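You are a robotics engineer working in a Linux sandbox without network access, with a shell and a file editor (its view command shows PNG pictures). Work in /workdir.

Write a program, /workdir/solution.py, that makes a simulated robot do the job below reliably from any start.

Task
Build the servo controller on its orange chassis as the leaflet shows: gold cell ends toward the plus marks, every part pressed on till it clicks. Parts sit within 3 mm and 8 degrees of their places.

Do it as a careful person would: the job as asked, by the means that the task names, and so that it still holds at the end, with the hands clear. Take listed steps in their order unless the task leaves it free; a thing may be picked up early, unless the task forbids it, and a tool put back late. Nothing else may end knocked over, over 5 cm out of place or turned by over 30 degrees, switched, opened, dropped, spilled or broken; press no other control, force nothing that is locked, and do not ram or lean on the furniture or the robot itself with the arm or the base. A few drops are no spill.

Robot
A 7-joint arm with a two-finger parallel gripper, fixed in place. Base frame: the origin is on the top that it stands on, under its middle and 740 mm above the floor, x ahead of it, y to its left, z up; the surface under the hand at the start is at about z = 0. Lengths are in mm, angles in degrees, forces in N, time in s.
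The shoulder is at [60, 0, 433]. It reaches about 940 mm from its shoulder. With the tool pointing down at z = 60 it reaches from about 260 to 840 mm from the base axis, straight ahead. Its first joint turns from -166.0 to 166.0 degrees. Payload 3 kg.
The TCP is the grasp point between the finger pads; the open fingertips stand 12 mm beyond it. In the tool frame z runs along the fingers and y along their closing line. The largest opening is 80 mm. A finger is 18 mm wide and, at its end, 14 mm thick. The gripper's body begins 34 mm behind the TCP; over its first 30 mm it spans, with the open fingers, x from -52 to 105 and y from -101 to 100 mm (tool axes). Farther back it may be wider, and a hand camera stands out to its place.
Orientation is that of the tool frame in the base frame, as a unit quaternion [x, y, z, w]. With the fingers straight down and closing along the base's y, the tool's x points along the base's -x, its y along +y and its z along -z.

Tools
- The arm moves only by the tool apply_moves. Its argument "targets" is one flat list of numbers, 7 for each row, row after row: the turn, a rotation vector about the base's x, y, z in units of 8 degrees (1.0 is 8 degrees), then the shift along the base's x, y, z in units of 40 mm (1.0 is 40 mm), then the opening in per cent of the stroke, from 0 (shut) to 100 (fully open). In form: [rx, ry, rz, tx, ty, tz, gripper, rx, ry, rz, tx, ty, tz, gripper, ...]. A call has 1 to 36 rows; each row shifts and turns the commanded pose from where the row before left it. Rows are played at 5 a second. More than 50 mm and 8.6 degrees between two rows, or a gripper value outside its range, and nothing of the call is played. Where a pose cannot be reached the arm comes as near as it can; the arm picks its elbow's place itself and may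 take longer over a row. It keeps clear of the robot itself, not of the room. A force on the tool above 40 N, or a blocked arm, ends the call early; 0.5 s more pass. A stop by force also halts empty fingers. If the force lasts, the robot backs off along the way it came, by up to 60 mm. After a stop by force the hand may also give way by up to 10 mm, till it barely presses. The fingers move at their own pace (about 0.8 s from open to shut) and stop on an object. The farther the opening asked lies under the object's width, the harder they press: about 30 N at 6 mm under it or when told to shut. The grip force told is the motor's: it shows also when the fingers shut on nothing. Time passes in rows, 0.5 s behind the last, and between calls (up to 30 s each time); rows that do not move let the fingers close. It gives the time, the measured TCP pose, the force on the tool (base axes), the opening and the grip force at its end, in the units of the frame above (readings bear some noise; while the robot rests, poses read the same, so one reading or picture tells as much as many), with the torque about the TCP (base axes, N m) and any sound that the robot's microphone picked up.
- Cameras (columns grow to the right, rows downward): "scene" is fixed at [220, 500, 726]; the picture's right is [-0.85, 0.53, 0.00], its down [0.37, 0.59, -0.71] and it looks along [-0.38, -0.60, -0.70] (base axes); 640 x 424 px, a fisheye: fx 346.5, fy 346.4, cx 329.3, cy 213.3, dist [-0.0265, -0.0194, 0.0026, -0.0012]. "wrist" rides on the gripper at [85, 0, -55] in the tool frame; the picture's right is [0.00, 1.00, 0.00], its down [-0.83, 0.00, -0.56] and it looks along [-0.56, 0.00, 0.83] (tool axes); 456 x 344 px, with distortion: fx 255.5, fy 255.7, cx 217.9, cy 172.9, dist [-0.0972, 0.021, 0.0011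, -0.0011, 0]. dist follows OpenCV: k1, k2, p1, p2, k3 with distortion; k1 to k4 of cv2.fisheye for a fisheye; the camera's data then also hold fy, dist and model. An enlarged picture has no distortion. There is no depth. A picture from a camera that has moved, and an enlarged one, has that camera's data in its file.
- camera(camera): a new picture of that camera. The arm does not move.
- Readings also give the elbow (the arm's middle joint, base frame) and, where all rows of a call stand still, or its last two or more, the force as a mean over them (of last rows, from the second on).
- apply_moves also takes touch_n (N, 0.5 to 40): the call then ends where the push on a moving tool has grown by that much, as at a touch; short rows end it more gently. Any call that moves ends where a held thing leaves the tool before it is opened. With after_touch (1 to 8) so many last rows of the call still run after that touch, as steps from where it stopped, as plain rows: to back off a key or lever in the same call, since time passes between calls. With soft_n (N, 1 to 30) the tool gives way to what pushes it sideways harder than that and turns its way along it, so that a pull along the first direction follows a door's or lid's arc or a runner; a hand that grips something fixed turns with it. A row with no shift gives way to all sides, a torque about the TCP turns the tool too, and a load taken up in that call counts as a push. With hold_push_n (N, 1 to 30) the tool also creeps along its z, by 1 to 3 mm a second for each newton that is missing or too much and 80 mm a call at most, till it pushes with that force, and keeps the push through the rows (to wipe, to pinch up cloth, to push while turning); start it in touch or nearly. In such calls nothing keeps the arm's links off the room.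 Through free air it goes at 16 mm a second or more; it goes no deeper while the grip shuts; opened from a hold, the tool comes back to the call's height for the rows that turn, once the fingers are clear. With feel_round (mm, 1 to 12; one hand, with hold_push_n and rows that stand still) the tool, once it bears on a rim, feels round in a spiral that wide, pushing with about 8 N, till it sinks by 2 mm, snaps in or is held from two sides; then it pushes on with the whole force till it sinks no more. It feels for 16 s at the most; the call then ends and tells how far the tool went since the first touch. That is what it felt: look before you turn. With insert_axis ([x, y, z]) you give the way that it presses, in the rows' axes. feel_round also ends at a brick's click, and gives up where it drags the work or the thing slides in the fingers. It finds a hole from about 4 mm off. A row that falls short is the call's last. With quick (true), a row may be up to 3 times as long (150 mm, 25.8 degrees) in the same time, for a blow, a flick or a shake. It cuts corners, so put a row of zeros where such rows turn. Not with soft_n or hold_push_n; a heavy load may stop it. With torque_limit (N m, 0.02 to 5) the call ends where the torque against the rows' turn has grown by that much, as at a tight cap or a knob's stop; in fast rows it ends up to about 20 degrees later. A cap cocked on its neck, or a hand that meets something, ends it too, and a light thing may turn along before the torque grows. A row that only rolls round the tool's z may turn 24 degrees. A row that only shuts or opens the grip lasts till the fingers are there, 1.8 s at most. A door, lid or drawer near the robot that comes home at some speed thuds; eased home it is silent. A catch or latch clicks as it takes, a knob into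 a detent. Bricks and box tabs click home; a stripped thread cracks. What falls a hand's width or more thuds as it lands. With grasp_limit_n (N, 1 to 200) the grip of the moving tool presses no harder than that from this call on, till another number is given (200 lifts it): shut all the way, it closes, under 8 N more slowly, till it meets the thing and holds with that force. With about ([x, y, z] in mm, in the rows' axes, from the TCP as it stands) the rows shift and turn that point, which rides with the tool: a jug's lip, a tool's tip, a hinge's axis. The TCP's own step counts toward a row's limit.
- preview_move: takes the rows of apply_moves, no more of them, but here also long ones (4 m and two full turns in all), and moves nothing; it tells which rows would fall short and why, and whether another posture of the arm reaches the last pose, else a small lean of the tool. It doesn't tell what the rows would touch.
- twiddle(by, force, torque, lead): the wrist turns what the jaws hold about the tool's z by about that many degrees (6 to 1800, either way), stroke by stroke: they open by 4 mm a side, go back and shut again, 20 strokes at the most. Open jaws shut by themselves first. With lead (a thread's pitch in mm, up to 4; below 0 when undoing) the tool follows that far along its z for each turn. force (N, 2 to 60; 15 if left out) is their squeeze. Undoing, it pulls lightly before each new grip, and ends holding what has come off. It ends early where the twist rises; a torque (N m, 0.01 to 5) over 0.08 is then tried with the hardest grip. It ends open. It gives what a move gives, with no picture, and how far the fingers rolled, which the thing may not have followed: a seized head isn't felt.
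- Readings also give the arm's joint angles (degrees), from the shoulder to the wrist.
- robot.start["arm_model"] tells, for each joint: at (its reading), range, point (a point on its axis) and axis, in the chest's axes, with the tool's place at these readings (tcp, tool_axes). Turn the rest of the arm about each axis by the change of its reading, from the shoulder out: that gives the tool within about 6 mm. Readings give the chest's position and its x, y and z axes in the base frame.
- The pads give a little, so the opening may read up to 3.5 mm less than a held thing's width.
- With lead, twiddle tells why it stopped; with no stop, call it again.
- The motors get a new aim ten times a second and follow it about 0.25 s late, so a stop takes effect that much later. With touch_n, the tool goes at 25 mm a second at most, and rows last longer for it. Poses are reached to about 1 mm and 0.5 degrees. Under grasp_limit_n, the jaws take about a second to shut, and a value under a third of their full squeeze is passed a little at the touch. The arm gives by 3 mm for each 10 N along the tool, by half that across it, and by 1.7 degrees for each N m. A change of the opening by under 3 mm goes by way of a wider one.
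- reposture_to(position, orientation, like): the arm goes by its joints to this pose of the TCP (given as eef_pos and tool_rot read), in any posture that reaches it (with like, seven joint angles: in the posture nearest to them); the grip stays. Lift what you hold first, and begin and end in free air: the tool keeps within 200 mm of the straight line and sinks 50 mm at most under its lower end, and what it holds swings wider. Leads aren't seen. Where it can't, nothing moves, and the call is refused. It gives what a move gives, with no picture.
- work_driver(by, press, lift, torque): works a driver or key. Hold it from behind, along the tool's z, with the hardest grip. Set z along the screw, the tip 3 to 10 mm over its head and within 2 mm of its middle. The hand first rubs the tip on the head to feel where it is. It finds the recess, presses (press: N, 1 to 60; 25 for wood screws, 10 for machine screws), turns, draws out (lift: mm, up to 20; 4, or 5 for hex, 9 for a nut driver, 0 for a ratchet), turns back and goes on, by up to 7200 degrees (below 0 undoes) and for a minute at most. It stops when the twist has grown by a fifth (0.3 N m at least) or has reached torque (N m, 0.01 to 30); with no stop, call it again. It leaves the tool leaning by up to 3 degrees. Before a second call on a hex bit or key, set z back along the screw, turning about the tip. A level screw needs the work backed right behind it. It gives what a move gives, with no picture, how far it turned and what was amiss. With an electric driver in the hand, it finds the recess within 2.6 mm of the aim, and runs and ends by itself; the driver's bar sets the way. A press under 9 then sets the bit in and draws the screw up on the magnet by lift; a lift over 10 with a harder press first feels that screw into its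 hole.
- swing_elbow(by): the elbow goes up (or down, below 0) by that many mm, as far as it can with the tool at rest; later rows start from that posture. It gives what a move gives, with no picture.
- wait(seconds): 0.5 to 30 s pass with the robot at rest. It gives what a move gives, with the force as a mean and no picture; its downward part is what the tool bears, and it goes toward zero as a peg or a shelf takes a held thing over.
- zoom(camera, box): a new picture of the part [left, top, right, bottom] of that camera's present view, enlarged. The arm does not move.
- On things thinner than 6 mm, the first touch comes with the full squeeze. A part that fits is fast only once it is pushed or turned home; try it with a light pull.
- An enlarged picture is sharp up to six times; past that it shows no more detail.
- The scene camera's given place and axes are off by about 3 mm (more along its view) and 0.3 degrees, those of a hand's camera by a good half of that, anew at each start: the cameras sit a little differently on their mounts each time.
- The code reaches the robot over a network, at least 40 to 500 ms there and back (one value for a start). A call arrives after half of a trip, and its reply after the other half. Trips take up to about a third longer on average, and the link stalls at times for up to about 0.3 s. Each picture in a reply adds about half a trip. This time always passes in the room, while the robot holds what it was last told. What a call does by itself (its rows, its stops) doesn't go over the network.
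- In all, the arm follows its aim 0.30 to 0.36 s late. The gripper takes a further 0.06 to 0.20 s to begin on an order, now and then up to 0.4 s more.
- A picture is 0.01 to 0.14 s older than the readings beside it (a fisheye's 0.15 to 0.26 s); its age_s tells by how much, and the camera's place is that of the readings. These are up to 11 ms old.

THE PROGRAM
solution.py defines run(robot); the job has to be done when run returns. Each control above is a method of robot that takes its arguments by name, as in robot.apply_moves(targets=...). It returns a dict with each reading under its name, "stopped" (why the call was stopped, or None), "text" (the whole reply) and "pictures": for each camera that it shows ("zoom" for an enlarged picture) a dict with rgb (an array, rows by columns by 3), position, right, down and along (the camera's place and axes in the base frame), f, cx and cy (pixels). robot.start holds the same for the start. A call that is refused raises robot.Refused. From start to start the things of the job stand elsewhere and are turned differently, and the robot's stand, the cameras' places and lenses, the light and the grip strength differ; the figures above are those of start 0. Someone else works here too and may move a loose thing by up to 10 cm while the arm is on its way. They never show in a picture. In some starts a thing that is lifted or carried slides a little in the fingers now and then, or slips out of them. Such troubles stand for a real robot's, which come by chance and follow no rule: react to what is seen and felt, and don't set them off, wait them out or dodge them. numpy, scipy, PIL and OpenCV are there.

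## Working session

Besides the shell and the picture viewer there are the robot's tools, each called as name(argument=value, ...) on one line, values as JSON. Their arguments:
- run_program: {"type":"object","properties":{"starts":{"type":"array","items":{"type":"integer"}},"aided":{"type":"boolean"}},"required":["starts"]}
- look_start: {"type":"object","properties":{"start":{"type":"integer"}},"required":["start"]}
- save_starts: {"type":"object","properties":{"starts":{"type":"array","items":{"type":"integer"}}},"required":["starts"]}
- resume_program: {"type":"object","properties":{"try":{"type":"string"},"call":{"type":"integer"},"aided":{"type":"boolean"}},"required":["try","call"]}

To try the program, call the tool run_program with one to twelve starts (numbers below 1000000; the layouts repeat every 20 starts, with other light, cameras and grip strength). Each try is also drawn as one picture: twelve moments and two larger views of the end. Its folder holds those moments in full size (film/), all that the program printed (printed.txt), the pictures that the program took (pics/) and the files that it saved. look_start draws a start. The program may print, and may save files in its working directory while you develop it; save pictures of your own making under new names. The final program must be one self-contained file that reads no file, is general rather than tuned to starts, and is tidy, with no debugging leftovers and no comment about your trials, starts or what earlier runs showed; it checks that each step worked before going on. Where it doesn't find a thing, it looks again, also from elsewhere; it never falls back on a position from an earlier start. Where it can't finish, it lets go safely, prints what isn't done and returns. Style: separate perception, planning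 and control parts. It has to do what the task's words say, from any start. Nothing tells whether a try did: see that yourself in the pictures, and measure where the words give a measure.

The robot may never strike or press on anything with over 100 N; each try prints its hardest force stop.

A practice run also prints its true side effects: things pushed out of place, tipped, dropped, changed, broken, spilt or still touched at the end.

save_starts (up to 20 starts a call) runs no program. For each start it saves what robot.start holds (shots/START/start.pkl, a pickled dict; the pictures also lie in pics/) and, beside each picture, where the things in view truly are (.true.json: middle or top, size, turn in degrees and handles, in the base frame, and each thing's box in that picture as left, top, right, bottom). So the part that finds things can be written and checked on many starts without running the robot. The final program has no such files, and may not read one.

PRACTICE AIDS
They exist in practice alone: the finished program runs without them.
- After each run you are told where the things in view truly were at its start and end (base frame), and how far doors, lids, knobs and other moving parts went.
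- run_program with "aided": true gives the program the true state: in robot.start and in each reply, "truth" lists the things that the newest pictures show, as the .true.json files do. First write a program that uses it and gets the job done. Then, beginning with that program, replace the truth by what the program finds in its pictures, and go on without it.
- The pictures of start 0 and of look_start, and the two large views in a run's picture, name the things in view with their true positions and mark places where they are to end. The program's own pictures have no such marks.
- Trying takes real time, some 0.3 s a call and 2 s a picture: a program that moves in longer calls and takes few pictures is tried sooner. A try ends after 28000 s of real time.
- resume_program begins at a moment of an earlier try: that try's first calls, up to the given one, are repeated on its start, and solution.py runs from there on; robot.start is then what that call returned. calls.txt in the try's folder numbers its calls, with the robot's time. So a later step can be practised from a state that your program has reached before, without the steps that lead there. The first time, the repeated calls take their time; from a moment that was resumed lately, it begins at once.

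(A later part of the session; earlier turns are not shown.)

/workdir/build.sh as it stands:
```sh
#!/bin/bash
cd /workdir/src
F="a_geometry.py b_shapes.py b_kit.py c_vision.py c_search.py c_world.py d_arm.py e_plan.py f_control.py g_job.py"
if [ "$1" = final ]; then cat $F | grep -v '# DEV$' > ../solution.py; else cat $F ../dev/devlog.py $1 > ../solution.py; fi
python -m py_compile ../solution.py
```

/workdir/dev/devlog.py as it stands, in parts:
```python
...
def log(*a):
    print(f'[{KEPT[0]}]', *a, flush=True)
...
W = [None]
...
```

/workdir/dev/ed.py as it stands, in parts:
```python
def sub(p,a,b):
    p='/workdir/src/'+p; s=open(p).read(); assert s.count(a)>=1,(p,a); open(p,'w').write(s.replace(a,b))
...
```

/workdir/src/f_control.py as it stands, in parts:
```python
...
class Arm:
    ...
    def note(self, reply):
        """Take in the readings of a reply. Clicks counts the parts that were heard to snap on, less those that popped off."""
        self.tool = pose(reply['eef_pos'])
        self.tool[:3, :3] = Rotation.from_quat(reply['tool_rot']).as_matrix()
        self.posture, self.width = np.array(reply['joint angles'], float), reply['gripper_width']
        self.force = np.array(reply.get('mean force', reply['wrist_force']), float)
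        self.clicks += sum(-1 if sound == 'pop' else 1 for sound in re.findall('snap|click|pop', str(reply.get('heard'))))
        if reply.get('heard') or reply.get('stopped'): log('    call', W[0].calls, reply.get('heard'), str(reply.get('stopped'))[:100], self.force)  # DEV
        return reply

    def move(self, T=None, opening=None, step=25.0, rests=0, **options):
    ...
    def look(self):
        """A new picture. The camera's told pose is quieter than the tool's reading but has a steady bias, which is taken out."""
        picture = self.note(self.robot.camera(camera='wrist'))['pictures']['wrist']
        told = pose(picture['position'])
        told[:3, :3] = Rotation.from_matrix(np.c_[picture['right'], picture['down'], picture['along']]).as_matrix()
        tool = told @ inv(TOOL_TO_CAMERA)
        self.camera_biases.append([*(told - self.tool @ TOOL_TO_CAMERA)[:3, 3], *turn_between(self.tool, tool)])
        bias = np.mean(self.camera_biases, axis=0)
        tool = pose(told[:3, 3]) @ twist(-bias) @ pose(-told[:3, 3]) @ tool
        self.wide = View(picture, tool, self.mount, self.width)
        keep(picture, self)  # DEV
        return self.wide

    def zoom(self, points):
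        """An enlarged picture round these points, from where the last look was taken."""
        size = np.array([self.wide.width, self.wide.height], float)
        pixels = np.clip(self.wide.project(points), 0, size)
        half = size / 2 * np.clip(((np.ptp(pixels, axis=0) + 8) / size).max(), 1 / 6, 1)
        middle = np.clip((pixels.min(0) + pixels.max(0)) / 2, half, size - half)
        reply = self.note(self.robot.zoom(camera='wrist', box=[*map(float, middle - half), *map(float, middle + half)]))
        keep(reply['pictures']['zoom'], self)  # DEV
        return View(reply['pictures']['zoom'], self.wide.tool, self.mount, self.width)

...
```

```bash
cd /workdir; cat src/d_arm.py src/e_plan.py
```

```text
# ======================================================================================
# Planning: the arm's kinematics and its clearance
# ======================================================================================

SHOULDER = np.array([60.0, 0.0, 433.0])
LIMITS = np.array([[-164, 164], [-99, 99], [-164, 164], [6, 174], [-164, 164], [-33, 179], [-209, 119]], float)
JOINT_SIGN = np.array([1, 1, 1, -1, 1, -1, 1])
JOINT_ZERO = np.array([0, 0, 0, 0, 0, 180, 45])
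JOINT_WEIGHT = np.array([1.0, 1.0, 0.7, 1.0, 0.8, 0.8, 0.45])
UPPER_ARM, FOREARM, ELBOW_OFFSET, WRIST_OFFSET = 316.0, 384.0, 82.5, 88.0
LINKS = [(0, 0, 0), (0, 0, -90), (0, UPPER_ARM, 90), (ELBOW_OFFSET, 0, 90), (-ELBOW_OFFSET, FOREARM, -90),
         (0, 0, 90), (WRIST_OFFSET, 0, 90)]
FLANGE_TO_TOOL = pose((0, 0, 207), 135)
TOOL_TO_CAMERA = pose((85, 0, -55), 0, -34.22) @ pose(yaw=90)

# Balls that cover the links, as (link, x, y, z, radius); the first ones make up the trunk.
TRUNK_BALLS = [(0, 0, 0, -290, 74), (0, 0, 0, -230, 62), (0, 0, 0, -170, 57), (0, 0, -20, -110, 58),
               (0, 0, -50, -55, 60), (0, 0, -72, 0, 60), (0, 0, 0, 0, 58), (1, 0, 0, 72, 60),
               (1, 0, -55, 50, 60), (1, 0, -110, 20, 58)]
ELBOW_BALLS = [(1, 0, -170, 0, 57), (2, 0, 0, -100, 57), (2, 40, 25, -45, 57), (2, 82, 55, 0, 57),
               (3, 0, 0, 55, 57), (3, -40, 45, 25, 57), (3, -82, 100, 0, 57), (4, 0, 0, -230, 57),
               (4, 0, 35, -185, 45), (4, 0, 75, -140, 35)]
WRIST_BALLS = [(4, 0, 85, -95, 32), (4, 0, 88, -50, 38), (4, 0, 85, 0, 52), (5, 0, 0, 10, 54), (5, 45, 5, 5, 46),
               (5, 88, 35, 0, 49), (5, 88, -10, 0, 46), (6, 0, 0, 75, 47), (6, 45, 45, 82, 34)]
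BALLS = np.array(TRUNK_BALLS + ELBOW_BALLS + WRIST_BALLS, float)
TRUNK, OUTER, WRIST = slice(len(TRUNK_BALLS)), slice(len(TRUNK_BALLS), None), slice(-len(WRIST_BALLS), None)
PEDESTAL = Boxes.spanning((-202, 147, -133, 217, 69, 100), (-112, 112, -75, 75, 0, 70), (-75, 75, -112, 112, 0, 70),
                          (-100, 70, -100, 100, 100, 200), (-200, -115, 125, 210, 100, 1400))
BENCH = Boxes.spanning((-2000, 2000, -2000, 2000, -100, 0))
HAND_BODY = Boxes.spanning((-23, 23, -102, 102, -62, -34), (-31, 31, -102, 102, -112, -62), (-53, -28, -18, 18, -82, -44),
                           (76, 112, -18, 18, -84, -48), (28, 85, -8, 8, -98, -66))
FINGERTIP = 12.0


def fingers(opening, shut_to=None):
    """The room that the fingers take, at one opening or on their way between two."""
    outer, inner = opening / 2, (opening if shut_to is None else shut_to) / 2
    return Boxes.spanning(*[span for s in (1, -1) for span in (
        (-9, 9, s * inner, s * (outer + 14), -9, FINGERTIP), (-11, 11, s * (inner + 8), s * (outer + 26), -34, -9))])


def link_frames(q):
    """The frames of the seven links and of the tool, (n, 8, 4, 4), for joint readings (n, 7)."""
    angles = np.radians(np.atleast_2d(q) * JOINT_SIGN + JOINT_ZERO)
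    T, frames = pose(SHOULDER), []
    for (a, d, tilt), c, s in zip(LINKS, np.cos(angles).T, np.sin(angles).T):
        turn = np.tile(np.eye(4), (len(angles), 1, 1))
        turn[:, 0, 0], turn[:, 0, 1], turn[:, 1, 0], turn[:, 1, 1], turn[:, 2, 3] = c, -s, s, c, d
        T = T @ pose((a, 0, 0), roll=tilt) @ turn
        frames.append(T)
    return np.stack(frames + [T @ FLANGE_TO_TOOL], 1)


def postures_for(T, step=3.0):
    """The joint readings within the limits that put the tool at T, sampled along the last joint."""
    flange = T @ inv(FLANGE_TO_TOOL)
    t7 = np.radians(np.arange(*LIMITS[6], step) + JOINT_ZERO[6])
    x6, y6 = np.outer(np.cos(t7), flange[:3, 0]) - np.outer(np.sin(t7), flange[:3, 1]), -flange[:3, 2]
    y5 = np.cross(y6, x6)
    v = flange[:3, 3] - WRIST_OFFSET * x6 - SHOULDER
    k_cos, k_sin = FOREARM * UPPER_ARM - ELBOW_OFFSET ** 2, ELBOW_OFFSET * (FOREARM + UPPER_ARM)
    stretch = (dot(v, v) - UPPER_ARM ** 2 - FOREARM ** 2 - 2 * ELBOW_OFFSET ** 2) / (2 * np.hypot(k_cos, k_sin))
    found = []
    with np.errstate(invalid='ignore'):
        t4 = -np.arccos(stretch) - np.arctan2(k_sin, k_cos)
        c4, s4 = np.cos(t4)[:, None], np.sin(t4)[:, None]
        across = UPPER_ARM * s4 + ELBOW_OFFSET * (c4 - 1)
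        along = UPPER_ARM * c4 - ELBOW_OFFSET * s4 + FOREARM
        for wrist, side in itertools.product((1, -1), repeat=2):
            t6 = np.arctan2(dot(v, x6), v @ y6) + wrist * np.arccos(along[:, 0] / np.hypot(dot(v, x6), v @ y6))
            c6, s6 = np.cos(t6)[:, None], np.sin(t6)[:, None]
            z5, x5 = s6 * x6 + c6 * y6, c6 * x6 - s6 * y6
            x4 = (v - along * z5) / across
            t5 = np.arctan2(-dot(x4, y5), dot(x4, x5))
            x3, z3 = c4 * x4 - s4 * z5, s4 * x4 + c4 * z5
            t1, t2 = np.arctan2(side * z3[:, 1], side * z3[:, 0]), side * np.arccos(z3[:, 2])
            x2 = np.c_[np.cos(t1) * np.cos(t2), np.sin(t1) * np.cos(t2), -np.sin(t2)]
            t3 = np.arctan2(x3[:, 1] * np.cos(t1) - x3[:, 0] * np.sin(t1), dot(x3, x2))
            found.append((np.degrees(np.c_[t1, t2, t3, t4, t5, t6, t7]) - JOINT_ZERO) * JOINT_SIGN)
        q = (np.concatenate(found) - LIMITS.mean(1) + 180) % 360 - 180 + LIMITS.mean(1)
        return q[limit_margin(q) > 0]


def limit_margin(q):
    return np.minimum(q - LIMITS[:, 0], LIMITS[:, 1] - q).min(-1)


def joint_distance(a, b):
    return norm((a - b) * JOINT_WEIGHT, axis=-1)


def comfort(q, hand, room):
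    """How well each posture keeps the links clear: under 0 it is ruled out, 1 is ample."""
    frames = link_frames(q)
    on_link = frames[:, BALLS[:, 0].astype(int)]
    centres, radii = np.einsum('nbij,bj->nbi', on_link[..., :3, :3], BALLS[:, 1:4]) + on_link[..., :3, 3], BALLS[:, 4]
    wrist_to_trunk = norm(centres[:, WRIST, None] - centres[:, None, TRUNK], axis=-1) - radii[WRIST, None] - radii[TRUNK]
    trunk_in_tool = np.einsum('nbi,nij->nbj', centres[:, TRUNK] - frames[:, None, 7, :3, 3], frames[:, 7, :3, :3])
    to_itself = np.minimum(wrist_to_trunk.min((1, 2)), (hand.distance(trunk_in_tool) - radii[TRUNK]).min(1))
    to_room = ((room + PEDESTAL + BENCH).distance(centres[:, OUTER]) - radii[OUTER]).min(1)
    elbow_height = frames[:, 3, 2, 3] - SHOULDER[2]
    return np.min([(limit_margin(q) - 1.5) / 12, (to_itself - 14) / 25, (to_room - 15) / 40,
                   (elbow_height + 60) / 150, np.ones(len(frames))], axis=0)


def stroke_postures(poses, hand, room):
    """Postures at the first pose from which the arm runs smoothly through the others, and their comfort."""
    first = q = postures_for(poses[0])
    if not len(q):
        return q, np.zeros(0)
    ease = comfort(q, hand, room)
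    for T in poses[1:]:
        onward = postures_for(T)
        if not len(onward) or ease.max() <= 0:
            return first[:0], ease[:0]
        steps = norm(q[:, None] - onward, axis=-1)
        q = onward[steps.argmin(1)]
        ease = np.where(steps.min(1) < 30, np.minimum(ease, comfort(onward, hand, room)[steps.argmin(1)]), -1)
    return first[ease > 0], ease[ease > 0]


def way_is_clear(a, b, hand, room, margin):
    """Whether the straight way in joint space is clear; near its ends the hand may be as close as it is there."""
    q = np.linspace(a, b, int(abs(a - b).max() / 2.5) + 3)
    tools = link_frames(q)[:, 7]
    for things, wanted in ((room + BENCH, margin), (PEDESTAL, 16)):
        gaps = hand.gap(tools, things)
        if (gaps < min(wanted, gaps[0] - 2, gaps[-1] - 2)).any():
            return False
    ease = comfort(q, hand, room)
    return bool((ease >= min(0, ease[0] - 0.05, ease[-1] - 0.05)).all())


def plan_way(start, goal, hand, room, margin=22.0):
    """Postures that lead from start to goal on clear straight ways in joint space, or None."""
    if way_is_clear(start, goal, hand, room, margin):
        return [goal]
    nodes = np.vstack([start, goal, waypoints(start, goal, hand, room, margin)])
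    heights = link_frames(nodes)[:, 7, 2, 3]
    cost = joint_distance(nodes[:, None], nodes) + 25 + 0.1 * (heights[:, None] + heights)
    cost[0, 1] = 0
    checked = set()
    for _ in range(250):
        length, before = dijkstra(cost, indices=0, return_predecessors=True)
        if not np.isfinite(length[1]):
            break
        path = [1]
        while path[0] != 0:
            path.insert(0, int(before[path[0]]))
        for i, j in zip(path, path[1:]):
            if (i, j) not in checked and not way_is_clear(nodes[i], nodes[j], hand, room, margin):
                cost[i, j] = cost[j, i] = 0
                break
            checked.add((i, j))
        else:
            return list(nodes[path[1:]])
    return None


def waypoints(start, goal, hand, room, margin):
    """Clear postures, tool down, above and between two postures."""
    random = np.random.default_rng(0)
    tools = link_frames(np.array([start, goal]))[:, 7]
    spots = tools[:, :3, 3] - [*SHOULDER[:2], 0]
    polar = np.c_[norm(spots[:, :2], axis=1), np.arctan2(spots[:, 1], spots[:, 0]), spots[:, 2]]
    nodes = []
    for share in np.tile([0, 0.25, 0.5, 0.75, 1], 18):
        radius, bearing, height = (1 - share) * polar[0] + share * polar[1]
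        radius += random.uniform(0, 1) * (random.uniform(250, 420) - radius)
        between = (1 - share) * start + share * goal
        yaw = heading(link_frames(between)[0, 7]) + 180 + random.normal(0, 25)
        T = downward((SHOULDER[0] + radius * np.cos(bearing), radius * np.sin(bearing),
                      max(height, 110) + random.exponential(50)), yaw)
        q = postures_for(T, 9)
        if len(q) and hand.gap(T, room + BENCH + PEDESTAL)[0] > margin + 5:
            q = q[comfort(q, hand, room) > 0.15]
            nodes += [q[joint_distance(q, near).argmin()] for near in (between, start, goal) if len(q)]
    return np.unique(np.reshape(nodes, (-1, 7)), axis=0)


# ======================================================================================
# Planning: where to look from, how to take a part, and where to put it
# ======================================================================================

HOVER = 75.0
RELEASE = 5.0


@dataclass
class Stroke:
    """Tool poses on a straight run down to the last one, the opening to come with, and the posture to begin in."""
    poses: np.ndarray
    opening: float
    cost: float
    target: np.ndarray = None
    posture: np.ndarray = None


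def cheapest(strokes, room, near, load=Boxes(), wanted=5):
    """The strokes that the arm can make, the best first; near is the posture that it comes from."""
    found = []
    for stroke in sorted(strokes, key=lambda stroke: stroke.cost):
        q, ease = stroke_postures(stroke.poses, HAND_BODY + fingers(stroke.opening) + load, room)
        if len(q):
            costs = stroke.cost + 0.12 * joint_distance(q, near) + 50 * (1 - ease)
            found.append(Stroke(stroke.poses, stroke.opening, costs.min(), stroke.target, q[costs.argmin()]))
        if len(found) == wanted:
            break
    return sorted(found, key=lambda stroke: stroke.cost)


def clear_stroke(poses, opening, width, room, cost, target=None, snug=1.5):
    """A list with the stroke if the hand has room for it, dearer where that is tight; else an empty list."""
    poses, claws = np.array(poses), fingers(opening, width)
    spare = min((HAND_BODY + claws).gap(poses, PEDESTAL, 30).min() - 15, HAND_BODY.gap(poses, room + BENCH, 20).min() - 4)
    if spare < 0 or (finger_room := claws.gap(poses, room, 10).min() - snug) < 0:
        return []
    return [Stroke(poses, opening, cost + 1.5 * max(12 - spare, 0) + 4 * max(3 - finger_room, 0), target)]


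def run_in(T):
    """The poses by which the tool comes down to T: along its own axis, and straight down at the last."""
    above = shifted(T, z=12)
    return [above @ pose((0, 0, -back)) for back in (HOVER - 12, 40, 20, 0)] + [T]


def aimed_at(target, distance, yaw, pitch):
    """The tool pose that has the target in the middle of the camera's picture."""
    T = downward((0, 0, 0), yaw, pitch)
    camera = T @ TOOL_TO_CAMERA
    return shifted(T, *(target - distance * camera[:3, 2] - camera[:3, 3]))


def plan_look(options, target, room, near):
    """The best ones of the (cost, tool pose) options from which the target can be seen."""
    hand, now = HAND_BODY + fingers(80), link_frames(near)[0, 7]
    gaps = hand.gap(np.array([T for _, T in options]), room + PEDESTAL + BENCH, 40)
    return cheapest([Stroke(T[None], 80, cost + 0.05 * norm(turn_between(now, T))) for (cost, T), gap in zip(options, gaps)
                     if gap > 25 and not OWN_BODY.hide(target, (T @ TOOL_TO_CAMERA)[:3, 3], -8)[0]], room, near)


def alike_turns(shape):
    """The turns about its upright axis that leave a shape as it was."""
    return [pose(yaw=yaw) for yaw in np.arange(0, 360, shape.period or 22.5)]


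def grasp_at(tip, yaw, pitch):
    """The tool pose whose fingertips reach down to the tip, when it leans by the pitch about its closing line."""
    return downward(np.add(tip, (0, 0, 9 * abs(np.sin(np.radians(pitch))))), yaw, pitch) @ pose((0, 0, -FINGERTIP))


def grasps(part, pitches):
    """(cost, tool pose in the part's frame) for the part's own grip."""
    flips = (0, 180) if part.shape.period == 360 else (0,)
    options = [(abs(pitch), grasp_at(part.tip, part.across + flip, pitch)) for flip in flips for pitch in pitches]
    gaps = HAND_BODY.gap(np.array([G for _, G in options]), part.shape.boxes)
    return [(cost + max(20 - gap, 0), G) for (cost, G), gap in zip(options, gaps) if gap > 6]


def openings(width):
    return [(0, min(width + 15, 80)), (8, width + 8)]


def plan_seating(part, grasp, bench, near):
    """Strokes that take a part, held by this grasp, straight down to its seat."""
    room, strokes = bench.room(part, fine=True), []
    for turn in alike_turns(part.shape):
        seat = bench.chassis @ part.seat @ turn
        poses = [shifted(seat @ grasp, z=z) for z in (HOVER, 50, 25, part.drop)]
        strokes += clear_stroke(poses, part.width + RELEASE, part.width, room, 0, seat, snug=0.2)
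    return cheapest(strokes, bench.room(part), near, part.shape.bounds.at(inv(grasp)), 3)


def plan_press(part, bench, near):
    """Strokes that bring the shut fingertips straight down on the top of a part in its seat."""
    room, strokes = bench.room(part, fine=True), []
    for yaw, pitch in itertools.product(range(0, 360, 45), (0, 10, -10, 20, -20)):
        G = grasp_at(carry(pose(part.tip[:2] + (part.top,), yaw), (-9 * np.sign(pitch), 0, 0)), yaw, pitch)
        poses = [shifted(part.place @ G, z=z) for z in (HOVER - 15, 30, 0)]
        strokes += clear_stroke(poses, 0, 0, room, 2 * abs(pitch) + 0.1 * norm(turn_between(link_frames(near)[0, 7], poses[0])), snug=0.2)
    return cheapest(strokes, bench.room(), near, wanted=3)


class Hole:
    """Where the way into a seat may lie, as chances on a grid round the place where it was thought to be."""
    OFFSETS = np.stack(np.meshgrid(*[np.arange(-4, 4.1, 0.2)] * 2), -1)

    def __init__(self):
        squares = dot(self.OFFSETS, self.OFFSETS)
        self.chances = np.exp(-squares / (2 * 0.5 ** 2)) + 0.06 * np.exp(-squares / (2 * 1.3 ** 2))

    def missed(self, offset):
        self.chances *= 1 - 0.85 * np.exp(-(norm(self.OFFSETS - offset, axis=-1) / 0.7) ** 4)

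    def likeliest(self):
        return self.OFFSETS.reshape(-1, 2)[cv2.GaussianBlur(self.chances, (0, 0), 2).argmax()]


def plan_pick(part, place, bench, near):
    """Strokes that take the part from this place with a grasp that also suits its seat."""
    if place[2, 2] < 0.98:
        return []
    room, found = bench.room(part, fine=True), []
    for cost, G in sorted(grasps(part, (0,) if part.drop > 4 else (0, 12, -12, 24, -24)), key=lambda option: option[0]):
        if found and found[0].cost < cost + 25:
            break
        strokes = [stroke for turn in alike_turns(part.shape) for extra, opening in openings(part.width)
                   for stroke in clear_stroke(run_in(place @ turn @ G), opening, part.width, room, cost + extra)]
        picks = cheapest(strokes, room, near)
        seatings = plan_seating(part, G, bench, picks[0].posture) if picks else []
        for pick in picks if seatings else []:
            pick.cost += seatings[0].cost
            found.append(pick)
        found.sort(key=lambda stroke: stroke.cost)
    return found


def rough_grasps(part):
    """(cost, tool pose, width) for grasps that serve to move the part as it lies."""
    pitches = (0, 15, -15, 28, 40, 46, 52)
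    if part.shape.size.max() > 100:
        return [(cost, part.place @ G, part.width) for cost, G in grasps(part, pitches)]
    corners, middle = carry(part.place, part.shape.corners), carry(part.place, part.shape.middle)
    flattest = part.place[:3, abs(part.place[2, :3]).argmin()]
    upright_round = part.shape.period == 0 and abs(part.place[2, 2]) > 0.9
    tip = np.array([*middle[:2], corners[:, 2].min() + min(0.4 * np.ptp(corners[:, 2]), 8 if part.shape.period == 180 else 4)])
    options = []
    for turn, pitch, (extra, back, up) in itertools.product(range(0, 360, 15), pitches, ((0, 0, 0), (15, 2, 3))):
        yaw = np.degrees(np.arctan2(flattest[1], flattest[0])) + turn
        T = grasp_at(carry(pose(tip, yaw), (back * np.sign(pitch), 0, up)), yaw, pitch)
        skew, width = 0 if upright_round else abs((turn + 45) % 90 - 45), np.ptp(corners @ T[:3, 1])
        if width < 70:
            options.append((0.5 * abs(pitch) + 1.5 * skew + 0.1 * width + extra, T, width))
    return options


def rough_picks(part, room, near):
    return cheapest([stroke for cost, T, width in rough_grasps(part) for extra, opening in openings(width)
                     for stroke in clear_stroke(run_in(T), opening, 0.6 * width, room, cost + extra)], room, near)


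def in_the_way(part, bench, near):
    """The loose part that most keeps the hand from this one, and the room that the hand needs."""
    others = [other for other in bench.parts if other is not part and not other.fitted and other.place is not None]
    for pick in rough_picks(part, bench.fixtures(fine=True), near)[:1] if others else []:
        swept = sum(((HAND_BODY + fingers(pick.opening)).at(T) for T in pick.poses), Boxes())
        return min(others, key=lambda other: other.shape.bounds.gap(other.place, swept)[0]), swept
    raise Trouble('there is no room to take it')


def free_spots(part, bench, around, keep_off):
    """Spots on the bare bench with room for the part and the fingers round it, the best first."""
    spots = GRID[::4, ::4][bench.wood[::4, ::4]]
    radius = norm(spots - (60, 0, 0), axis=1)
    room = bench.room(part) + OWN_BODY + keep_off
    spare = np.minimum(room.distance(spots + (0, 0, 5), 300) - part.shape.size.max() / 2 - 22,
                       room.distance(spots + (0, 0, 130), 300) - 95)
    edge = cv2.distanceTransform(bench.wood.astype(np.uint8), cv2.DIST_L2, 3)[::4, ::4][bench.wood[::4, ::4]] * GRID_STEP
    cost = (0.3 * norm(spots - around, axis=1) + 0.5 * abs(radius - 390) + 2 * np.maximum(40 - spare, 0)
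            + np.maximum(80 - edge, 0))
    chosen = []
    for spot in spots[cost.argsort()][(spare > 0)[cost.argsort()]]:
        if len(chosen) < 5 and all(norm(spot - other) > 70 for other in chosen):
            chosen.append(spot)
    return chosen


def plan_setting_down(part, grasp, rest, spot, bench, near):
    """Strokes that set the held part down on the spot, resting as given, and turned so that it can be taken for its seat."""
    room, strokes = bench.room(part), []
    rest = shifted(rest, *-carry(rest, part.shape.middle)[:2], -carry(rest, part.shape.corners)[:, 2].min())
    for yaw in range(0, 360, 30):
        place = pose(spot, yaw) @ rest
        strokes += clear_stroke(run_in(place @ grasp), 80, 0, room, 0, place)
    return cheapest(strokes, room, near, part.shape.bounds.at(inv(grasp)), 12)


def plan_parking(part, grasp, bench, near):
    """Strokes that set the held part down upright on some free spot."""
    for spot in free_spots(part, bench, link_frames(near)[0, 7, :3, 3] * (1, 1, 0), Boxes()):
        strokes = plan_setting_down(part, grasp, pose(), spot, bench, near)
        if strokes:
            return sorted(strokes[:6], key=lambda put: not plan_pick(part, put.target, bench, put.posture))
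    raise Trouble('there is no free spot for it')


def plan_fetch(part, bench, near, keep_off=Boxes()):
    """A stroke that takes the part with any grasp, and one that sets it down where it is easy to take for its seat."""
    picks = rough_picks(part, bench.room(part, fine=True), near)[:2]
    for pick, spot in itertools.product(picks, free_spots(part, bench, part.place[:3, 3], keep_off)):
        grasp = inv(part.place) @ pick.poses[-1]
        for put in plan_setting_down(part, grasp, part.place, spot, bench, pick.posture):
            if plan_pick(part, put.target, bench, put.posture):
                return pick, put
    if picks:
        raise Trouble('there is no place from which it can be taken to its seat')
    return None
```

```bash
cd /workdir; cat dev/devlog.py dev/lib.py dev/t7.py dev/t8.py dev/ed.py; ls dev runs | head -120
```

```text
import json, time
np.set_printoptions(suppress=True, precision=1, linewidth=200)
KEPT = [0]
def log(*a):
    print(f'[{KEPT[0]}]', *a, flush=True)
def clock():
    return round(time.process_time())
def keep(p, arm):
    KEPT[0] += 1
    n = f'p{KEPT[0]:03d}'
    cv2.imwrite(n + '.png', np.asarray(p['rgb'])[:, :, ::-1])
    json.dump({**{k: (x.tolist() if hasattr(x, 'tolist') else x) for k, x in p.items() if k != 'rgb'}, 'opening': arm.width, 'tool': arm.wide.tool.tolist(), 'mount': arm.mount.tolist()}, open(n + '.json', 'w'))
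def keep_map(B):
    import pickle
    pickle.dump({'wood': B.wood, 'chassis': B.chassis, 'places': [p.place for p in B.parts], **{k: (getattr(B, k).frames, getattr(B, k).halves) for k in ('walls', 'leaflet', 'cell_rest', 'strangers', 'scene_camera')}}, open('bench.pkl', 'wb'))
import pickle
W = [None]
class Watched:
    def __init__(self, robot, calls=0):
        self.r, self.calls, self.truth = robot, calls, None
        self.start, self.Refused = robot.start, robot.Refused
        W[0] = self
    def __getattr__(self, name):
        def call(**k):
            reply = getattr(self.r, name)(**k)
            self.calls += 1
            if reply.get('truth') and name == 'camera': self.truth = reply['truth']
            return reply
        return call
def truth(part, T, axes=None):
    t = W[0].truth
    if not t: return ''
    t = t['things'] if isinstance(t, dict) else t
    name = {'hood': 'controller hood', 'first cell': 'lithium cell', 'second cell': 'lithium cell'}.get(part.name, part.name)
    c = carry(T, part.shape.middle)
    t = sorted([x for x in t if x['name'] == name], key=lambda x: norm(np.array(x['centre']) - c))
    if not t: return 'T?'
    d = np.array(t[0]['centre']) - c
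    if axes is not None: d = d @ axes[:3, :3]
    per = part.shape.period or 1e-9
    return f"T{d} yaw {(t[0]['yaw'] - heading(T) + per / 2) % per - per / 2:.1f} tilt {t[0].get('tilt')}"
def plain(x):
    if isinstance(x, Boxes): return ('B', x.frames, x.halves)
    if isinstance(x, View): return ('V', {**vars(x), 'blurs': {}})
    if isinstance(x, Part): return ('P', {k: v for k, v in vars(x).items() if k != 'shape'})
    if isinstance(x, list): return ('L', [plain(i) for i in x])
    return ('X', x)
def unplain(x):
    if x[0] == 'B': return Boxes(x[1], x[2])
    if x[0] == 'V':
        v = View.__new__(View); v.__dict__.update(x[1]); return v
    if x[0] == 'P':
        p = next(p for p in kit() if p.name == x[1]['name'])
        p.place, p.fitted = x[1]['place'], x[1]['fitted']
        p.seat[:3, :3] = x[1]['seat'][:3, :3]
        return p
    if x[0] == 'L': return [unplain(i) for i in x[1]]
    return x[1]
def checkpoint(part, arm, bench):
    log(f'== {part.name}  cpu {clock()} call {W[0].calls}')
    pickle.dump({'bench': {k: plain(v) for k, v in vars(bench).items()}, 'mount': arm.mount, 'aim': arm.aim, 'opening': arm.opening, 'clicks': arm.clicks, 'biases': arm.camera_biases, 'kept': KEPT[0]},
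                open(f'c{W[0].calls}.pkl', 'wb'))
def restore(robot, folder, call):
    d = pickle.load(open(f'/workdir/runs/{folder}/c{call}.pkl', 'rb'))
    robot = Watched(robot, call)
    arm = Arm(robot); arm.mount, arm.aim, arm.opening = d['mount'], d['aim'], d['opening']; KEPT[0] = d['kept']; arm.clicks, arm.camera_biases = d['clicks'], d['biases']; arm.aim = arm.tool
    bench = Bench((0, 0), (0, 0, 0)); bench.__dict__.update({k: unplain(v) for k, v in d['bench'].items()})
    return arm, bench
import glob, json, sys, time
for f in ('a_geometry','b_shapes','b_kit','c_vision','c_search','c_world','d_arm','e_plan'):
    try: exec(compile(open(f'/workdir/src/{f}.py').read(),f,'exec'))
    except FileNotFoundError: pass
from util import load, save
np.set_printoptions(precision=2,suppress=True,linewidth=170)
def mk(p,mount=np.eye(4),opening=80):
    c=load(p); v=View(c,mount)
    if 'dist' in c: v=View(c,mount,v.given@inv(TOOL_TO_CAMERA),opening)
    return v
def draw(v,shape,T,im=None,k=2,col=(0,255,255)):
    if im is None: im=cv2.resize(v.rgb,None,fx=k,fy=k,interpolation=cv2.INTER_CUBIC)
    for u in v.project(carry(T,shape.edges(v.eye(T))[:,:3])): cv2.circle(im,tuple(np.clip(((u+.5)*k-.5)*8,-1e5,1e5).round().astype(int).tolist()),8,col,-1,cv2.LINE_AA,3)
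    return im
def dims(shape,obs,reach=1.0,show=None):
    """obs: list of (T,[views]); estimates plane offsets with free level poses"""
    cols={};A=[];b=[];w=[]
    def col(k): return cols.setdefault(k,len(cols))
    for oi,(T,views) in enumerate(obs):
        for v in views:
            m=match_edges(v,shape,T,reach); r=m.misses(T); P=carry(T,m.rows[:,:3]); u0=v.project(P)
            G=np.stack([dot(v.project(P+e*.01)-u0,m.normals)/.01 for e in T[:3,:3].T],-1)
            for i,row in enumerate(m.rows):
                s=shape.solids[int(row[14])];e={}
                if row[12]: N=np.array([row[6:9]]);D=N.T
                else: N=np.array([row[6:9],row[9:12]]);D=np.linalg.pinv(N)
                for n,d in zip(N,D.T):
                    nl=s.frame[:3,:3].T@n; ax=abs(nl).argmax()
                    if s.round and abs(nl[2])<.5:
                        e[col((int(row[14]),'r'))]=G[i]@d
                        if not np.allclose(s.outline.mean(0),0): e[col((int(row[14]),'cx'))]=G[i]@d*nl[0];e[col((int(row[14]),'cy'))]=G[i]@d*nl[1]
                    else: e[col((int(row[14]),'xyz'[ax]+'-+'[int(nl[ax]>0)]))]=G[i]@d
                A.append(e);b.append(-r[i]);w.append(m.weights[i])
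    M=np.zeros((len(A),len(cols)))
    for i,e in enumerate(A):
        for k,x in e.items(): M[i,k]=x
    b=np.array(b);w=np.array(w);x=np.zeros(len(cols))
    for sp in (6,4,2,1.5,1,1):
        ww=w/(1+((M@x-b)/sp)**2)**2; H=(M.T*ww)@M; x=np.linalg.solve(H+np.eye(len(x))*2,(M.T*ww)@b)
    for i,s in enumerate(shape.solids):
        if show and i not in show: continue
        base={'x-':s.outline[:,0].min(),'x+':s.outline[:,0].max(),'y-':s.outline[:,1].min(),'y+':s.outline[:,1].max(),'z-':s.low,'z+':s.high,'r':np.ptp(s.outline[:,0])/2,'cx':s.outline[:,0].mean(),'cy':s.outline[:,1].mean()}
        print('  ',i,' '.join(f"{k}{base[k]:.1f}>{base[k]+x[cols[i,k]]*(-1 if k[-1]=='-' else 1):.2f}" for k in base if (i,k) in cols and H[cols[i,k],cols[i,k]]>15))
def classim(v):
    im=np.zeros(v.classes.shape+(3,),np.uint8)+np.uint8([255,0,255])
    for b,c in ((WOOD,(170,130,80)),(LIGHT,(230,230,230)),(DARK,(20,20,20)),(RED,(200,0,0)),(ORANGE,(255,120,0)),(PURPLE,(120,0,200)),(BLUE,(0,60,255)),(GREEN,(0,180,0)),(YELLOW,(255,255,0))): im[(v.classes&b)>0]=c
    return im
def mapim(B):
    im=cv2.resize(np.where(B.wood[...,None],np.uint8([200,170,120]),np.uint8([90,90,90])),None,fx=2,fy=2,interpolation=cv2.INTER_NEAREST)
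    for boxes,c in ((B.walls,(255,255,255)),(B.leaflet,(0,255,255)),(B.strangers,(255,0,0)),(B.assembly()+B.loose(),(0,0,255)),(OWN_BODY,(0,0,0))):
        for f,h in zip(boxes.frames,boxes.halves):
            P=carry(f,np.array(list(itertools.product((1,-1),repeat=3)))*h)
            u=((P[:,:2]-GRID[0,0,:2])/GRID_STEP*2+1).astype(np.int32)
            cv2.polylines(im,[cv2.convexHull(u)],True,c,1)
            if boxes is B.strangers: cv2.putText(im,f'{2*h[2]:.0f}',tuple(u.mean(0).astype(int).tolist()),0,.33,(255,255,0))
    return im
def log(*a): print(*a)
def pv(run,n):
    c=load(f'/workdir/runs/{run}/p{n:03d}.png'); return View(c,np.array(c['tool']),np.array(c['mount']),c['opening'])
def sheet(ims,cols=3,w=608,name='m.png'):
    ims=[cv2.resize(i,(w,int(w*.754)),interpolation=cv2.INTER_AREA) for i in ims]
    while len(ims)%cols: ims.append(ims[0]*0)
    save(name,np.vstack([np.hstack(ims[i:i+cols]) for i in range(0,len(ims),cols)]))
from lib import *
import pickle
exec(open('/workdir/dev/devlog.py').read().split('import pickle\nW')[1].join(['W','']))
def state(folder,call):
    d = pickle.load(open(f'/workdir/runs/{folder}/c{call}.pkl', 'rb'))
    bench = Bench((0, 0), (0, 0, 0)); bench.__dict__.update({k: unplain(v) for k, v in d['bench'].items()})
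    return bench,d
if __name__=='__main__':
    B,d=state('015_start0',175)
    part=B.parts[3]; near=postures_for(d['aim'])[0]
    save('m.png',cv2.resize(mapim(B),None,fx=1.5,fy=1.5))
    room=B.room(part,fine=True)
    st=[s for c,T,w in rough_grasps(part) for e,o in openings(w) for s in clear_stroke(run_in(T),o,.6*w,room,c+e)]
    print(len(st),len(cheapest(st,room,near)),free_spots(part,B))
    for c,T,w in rough_grasps(part):
        P=np.array(run_in(T)); g=(HAND_BODY+fingers(w+8)).gap(P,PEDESTAL,60).min()
        if g>0: print(round(heading(T)),round(np.degrees(np.arccos(-T[2,2]))),round(g),round(HAND_BODY.gap(P,room+BENCH,20).min()),round(fingers(w+8).gap(P,room,20).min()),len(stroke_postures(P,HAND_BODY,room)[0]),len(postures_for(T)))
from t7 import *
def why(B,part,near,pitches=(0,)):
  room=B.room(part,fine=True)
  for c,G in grasps(part,pitches):
    for turn in alike_turns(part.shape):
      seat=B.chassis@part.seat@turn
      P=np.array([shifted(seat@G,z=z) for z in (HOVER,50,25,part.drop)])
      claws=fingers(part.width+RELEASE,part.width)
      print(round(c),round(heading(P[-1])), (HAND_BODY+claws).gap(P,PEDESTAL,60), HAND_BODY.gap(P,room,20).min().round(1), claws.gap(P,room,10).min().round(1), len(stroke_postures(P,HAND_BODY+claws,B.room(part))[0]))
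if __name__=='__main__':
  B,d=state('019_start0',362); near=postures_for(d['aim'])[0]
  for i in (7,8,9,10):
    print(B.parts[i].name); why(B,B.parts[i],near)
    B.parts[i].place=B.chassis@B.parts[i].seat; B.parts[i].fitted=True
def sub(p,a,b):
    p='/workdir/src/'+p; s=open(p).read(); assert s.count(a)>=1,(p,a); open(p,'w').write(s.replace(a,b))
def span(p,a,b,new):
    p='/workdir/src/'+p; s=open(p).read(); i=s.index(a); j=s.index(b,i) if b else len(s); open(p,'w').write(s[:i]+new+s[j:])
dev:
base.py
collect.py
devlog.py
e1.py
ed.py
exp1.py
kin.py
kin0.py
l1.png
l2.png
l3.png
l4.png
leaf.png
lib.py
m.png
m2.png
mech.py
mech2.py
mount0.npy
o1.txt
resume.py
t.py
t1.py
t10.py
t11.py
t12.py
t13.py
t14.py
t2.py
t3.py
t4.py
t5.py
t6.py
t7.py
t8.py
t9.py
util.py

runs:
002_start1
003_start0
004_start0
005_start0
006_start0
007_start11
008_start0
009_start0
010_start0
010_start3
011_start0
011_start14
011_start15
011_start18
011_start6
011_start7
011_start9
012_start0
013_start0
014_start0
015_start0
016_start0
017_start0
018_start0
019_start0
020_start0
021_start1
021_start2
021_start3
021_start4
022_start0
023_start0
024_start0
025_start1
025_start4
026_start2
026_start4
```

```bash
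cd /workdir/dev; cat > /tmp/e.py <<'EOF'
from ed import *
sub('f_control.py', """        self.clicks += sum(-1 if sound == 'pop' else 1 for sound in re.findall('snap|click|pop', str(reply.get('heard'))))
        if reply.get('heard') or reply.get('stopped'): log('    call', W[0].calls, reply.get('heard'), str(reply.get('stopped'))[:100], self.force)  # DEV
        return reply
""", """        return self.listen(reply)

    def listen(self, reply):
        \"\"\"Count the parts that were heard to snap on, less those that popped off.\"\"\"
        self.clicks += sum(-1 if sound == 'pop' else 1 for sound in re.findall('snap|click|pop', str(reply.get('heard'))))
        if reply.get('heard') or reply.get('stopped'): log('    call', W[0].calls, reply.get('heard'), str(reply.get('stopped'))[:100], self.force)  # DEV
        return reply
""")
sub('f_control.py', """        \"\"\"Take in the readings of a reply. Clicks counts the parts that were heard to snap on, less those that popped off.\"\"\"
""", "")
sub('f_control.py', "self.note(self.robot.camera(", "self.listen(self.robot.camera(")
sub('f_control.py', "self.note(self.robot.zoom(", "self.listen(self.robot.zoom(")
EOF
PYTHONPATH=. python /tmp/e.py; cd ..; ./build.sh; cat runs/026_start4/printed.txt | tail
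```

```text
  File "solution.py", line 1331, in survey
    bench.views.append(self.arm.look())
                       ~~~~~~~~~~~~~^^
  File "solution.py", line 1263, in look
    picture = self.note(self.robot.camera(camera='wrist'))['pictures']['wrist']
              ~~~~~~~~~^^^^^^^^^^^^^^^^^^^^^^^^^^^^^^^^^^^
  File "solution.py", line 1185, in note
    self.tool = pose(reply['eef_pos'])
                     ~~~~~^^^^^^^^^^^
KeyError: 'eef_pos'
```

run_program(starts=[4,2], aided=true)

```text
start 4: the program ran to its end; ended at 1244 s after 932 calls; force stops 0; side effects: none; picture: runs/027_start4/film.png
truly, at the start (base frame, mm): main board middle [399.0, 218.0, 26.0], turned 83.0 degrees; display module middle [267.0, 389.0, 9.0], turned 118.0 degrees; driver module middle [279.0, 262.0, 11.0], turned 41.0 degrees; relay middle [407.0, 107.0, 11.0], turned 21.0 degrees; fuse middle [249.0, 217.0, 10.0], turned 117.0 degrees; terminal block middle [408.0, -14.0, 10.0], turned -34.0 degrees; buzzer middle [140.0, 270.0, 9.0], turned 61.0 degrees; lithium cell middle [195.0, -284.0, 9.0], turned 91.0 degrees; lithium cell middle [452.0, -180.0, 9.0], turned -122.0 degrees; controller hood middle [344.0, -194.0, 29.0], turned -92.0 degrees; knob middle [153.0, -248.0, 9.0], turned 151.0 degrees; servo controller leaflet middle [597.0, 45.0, 133.0], turned -90.0 degrees; cell rest middle [195.0, -130.0, 7.0], turned -90.0 degrees
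truly, at the end (base frame, mm): main board middle [294.0, 50.0, 49.0], turned -90.0 degrees; display module middle [294.0, 110.0, 42.0], turned 90.0 degrees; driver module middle [294.0, 79.0, 43.0], turned 90.0 degrees; relay middle [294.0, 53.0, 44.0], turned -90.0 degrees; fuse middle [294.0, 31.0, 43.0], turned 90.0 degrees; terminal block middle [294.0, 9.0, 43.0], turned -90.0 degrees; controller hood middle [270.0, 50.0, 52.0], turned -90.0 degrees; knob middle [294.0, -17.0, 74.0], turned 108.0 degrees; cell rest middle [195.0, -130.0, 7.0], turned -90.0 degrees; servo controller leaflet middle [597.0, 45.0, 133.0], turned -90.0 degrees
[ 1.2 -0.1 -0.5] yaw -0.6 tilt 16 in tool [ 1.1  0.2 14.4] -0.6
[155]     call 731 None stopped in row 10: the force on the tool changed by as much as was asked; the commanded pose now lie [ 0.7 -0.6 -0.1]
[157]  hover 0.97 31 80 [-77.  25.  -1. 154.  17.   1. -93.] T[-5.  2. -0.] yaw -0.0 tilt 45
[159]   z [ 0.1 -0.2 -0.3] 0.95
[161]   shut 64.0 [-0.4 -0.  -0.7] [-0.1 -0.2  0. ] [ 0.   0.  -0.3] 1.0 T[ 0.4 -0.1 -0.5] yaw -0.0 tilt 45 in tool [-0.4 -0.3 20. ] 90.1
[161]  seat 28 [  20.   17.   -6.  161. -139.   -2.  -27.]
[161]   in    [ 0.2 -0.2 -6.8] [-1.6  0.1  5.5]
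[161]     call 784 snap None [0.7 2.2 5.3]
[161]    force before/after 5.3 [0.7 2.2 5.3] z 3.7
[161]   press [0.3 0.3 0.7] [0.7 2.2 5.3] 8
[161] == second cell  cpu 29 call 785
[163]  hover 0.95 40 80 [ -42.   33.  -35.  147. -103.  -19.   31.] T[-2.3 -0.   0. ] yaw -0.5 tilt 0
[165]   z [ 0.3  0.1 -0.4] 0.94
[167]   shut 64.0 [ 0.1 -0.  -0.1] [-0.1 -0.5  0. ] [ 0.   0.  -0.3] 0.99 T[ 0.2  0.3 -0.5] yaw -0.2 tilt 0 in tool [ 0.2 -0.5 20.2] 90.2
[167]  seat 34 [ -19.   16.    2.  165. -145.    1.  -52.]
[167]   in    [-0.  -0.2 -6.4] [ 0.1  1.8 -0.1]
[167]     call 835 snap None [-0.   0.1  5.2]
[167]    force before/after 5.7 [-0.   0.1  5.2] z 3.6
[167]   press [-1.2 -0.2  0.6] [-0.   0.1  5.2] 9
[167] == hood  cpu 30 call 836
[169]  hover 0.88 49 29 [ -22.   29.  -18.  134. -154.  -20. -150.] T[-1.5 -1.2  0. ] yaw 0.1 tilt 0
[171]   z [ 0.  -0.1 -0.3] 0.87
[173]   shut 13.7 [-1.   0.7 -0.5] [-0.1 -0.3  0. ] [0.  0.  0.2] 0.8 T[ 0.2 -0.5 -0.5] yaw -0.0 tilt 0 in tool [-0.6  5.2 54.1] 179.9
[173]  seat 33 [  26.   13.  -22.  159. -152.  -10. -113.]
[173]   in    [ 0.1 -0.1 -1.6] [ 0.1 -1.1 -1.2]
[173] DEV [  28.1   12.7  -25.7  159.9 -147.6  -10.2 -164. ] [  21.8   12.6  -15.5  158.3 -159.7  -10.1 -148.3]
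[173]     call 883 snap None [ 0.4 -0.4  4.2]
[173]    force before/after 3.9 [ 0.4 -0.4  4.2] z 3.9
[173]   press [ 0.3 -0.6  0.9] [ 0.4 -0.4  4.2] 10
[173] == knob  cpu 31 call 884
[175]  hover 0.94 23 33 [ -71.   28.   -7.  146. -151.   -6. -175.] T[-2.2 -1.5  0.6] yaw -0.0 tilt 0
[177]   z [-0.2 -0.2 -0.6] 0.89
[179]   shut 17.3 [-0.4  0.1 -0.6] [-0.1  0.1  0. ] [0. 0. 0.] 0.94 T[ 0.5 -0.6 -1.1] yaw -0.0 tilt 0 in tool [-0.   0.2 15. ] 67.4
[179]  seat 12 [  13.   15.  -27.  156. -150.  -13.  -65.]
[179]   in    [-0.2  0.3 -2.1] [-0.8 -0.5  0.2]
[179]     call 930 snap None [0.3 0.  1.3]
[179]    force before/after 0.4 [0.3 0.  1.3] z 4.4
[179]   press [-0.7  0.6  1.4] [0.3 0.  1.3] 11

start 2: the program crashed; ended at 62 s after 43 calls; force stops 0; side effects: none; picture: runs/027_start2/film.png
truly, at the start (base frame, mm): main board middle [416.0, 228.0, 26.0], turned -88.0 degrees; display module middle [407.0, -95.0, 9.0], turned -50.0 degrees; driver module middle [365.0, 110.0, 11.0], turned -164.0 degrees; relay middle [174.0, 218.0, 11.0], turned 125.0 degrees; fuse middle [416.0, 32.0, 10.0], turned -106.0 degrees; terminal block middle [257.0, 125.0, 10.0], turned -77.0 degrees; lithium cell middle [289.0, -206.0, 9.0], turned -83.0 degrees; lithium cell middle [143.0, -351.0, 9.0], turned 71.0 degrees; controller hood middle [379.0, -408.0, 29.0], turned -120.0 degrees; knob middle [371.0, -171.0, 9.0], turned -163.0 degrees; servo controller leaflet middle [596.0, -77.0, 133.0], turned -90.0 degrees; cell rest middle [195.0, -230.0, 7.0], turned -90.0 degrees
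truly, at the end (base frame, mm): main board middle [416.0, 228.0, 26.0], turned -88.0 degrees; display module middle [407.0, -95.0, 9.0], turned -50.0 degrees; driver module middle [365.0, 110.0, 11.0], turned -164.0 degrees; relay middle [174.0, 218.0, 11.0], turned 125.0 degrees; fuse middle [416.0, 32.0, 10.0], turned -106.0 degrees; lithium cell middle [289.0, -206.0, 9.0], turned -83.0 degrees; lithium cell middle [143.0, -351.0, 9.0], turned 71.0 degrees; controller hood middle [379.0, -408.0, 29.0], turned -120.0 degrees; knob middle [371.0, -171.0, 9.0], turned -163.0 degrees; cell rest middle [195.0, -230.0, 7.0], turned -90.0 degrees; servo controller leaflet middle [596.0, -77.0, 133.0], turned -90.0 degrees
truly, parts that move: lower arm link turns from -20 (shut) to 40 (open) degrees: 25 at the start, 25 to 25 on the way, 25 at the end
[11] REFUSED 70.0 [  25.1   14.3   -5.6  164.2  134.7  -14.3 -100.5] [ 13.9  19.4  -4.1 161.2 141.9  -5.8 -12.2]
[11] REFUSED 23.333333333333332 [  25.1   14.3   -5.6  164.2  134.7  -14.3 -100.5] [ 21.4  16.   -5.1 163.2 137.1 -11.5 -71.1]
[11] REFUSED 7.777777777777778 [  25.1   14.3   -5.6  164.2  134.7  -14.3 -100.5] [ 23.9  14.9  -5.4 163.9 135.5 -13.4 -90.7]
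[11] REFUSED 7.777777777777778 [ 24.6  14.6  -6.2 163.8 136.3 -13.8 -98.1] [ 22.6  15.4  -5.3 163.5 136.3 -12.4 -80.9]
[11]     short [ 0.5 -0.4  5.9] [ 0.3 -0.4 -0.2]
Could not look at [256. -47.]: the arm found no way
[13] chassis [267.3 -47.8   1.1] -92.07264392633067 [ 1.3  4.7 -1. ] [-0.1 -0.2  2.1] 7 [0.59, 0.77, 0.55, 0.62, 0.28, 0.44, 0.38]
Traceback (most recent call last):
  File "solution.py", line 1617, in run
    scout.measure_chassis()
    ~~~~~~~~~~~~~~~~~~~~~^^
  File "solution.py", line 1362, in measure_chassis
    raise Trouble('the chassis does not look as it should')
<run_path>.Trouble: the chassis does not look as it should
```

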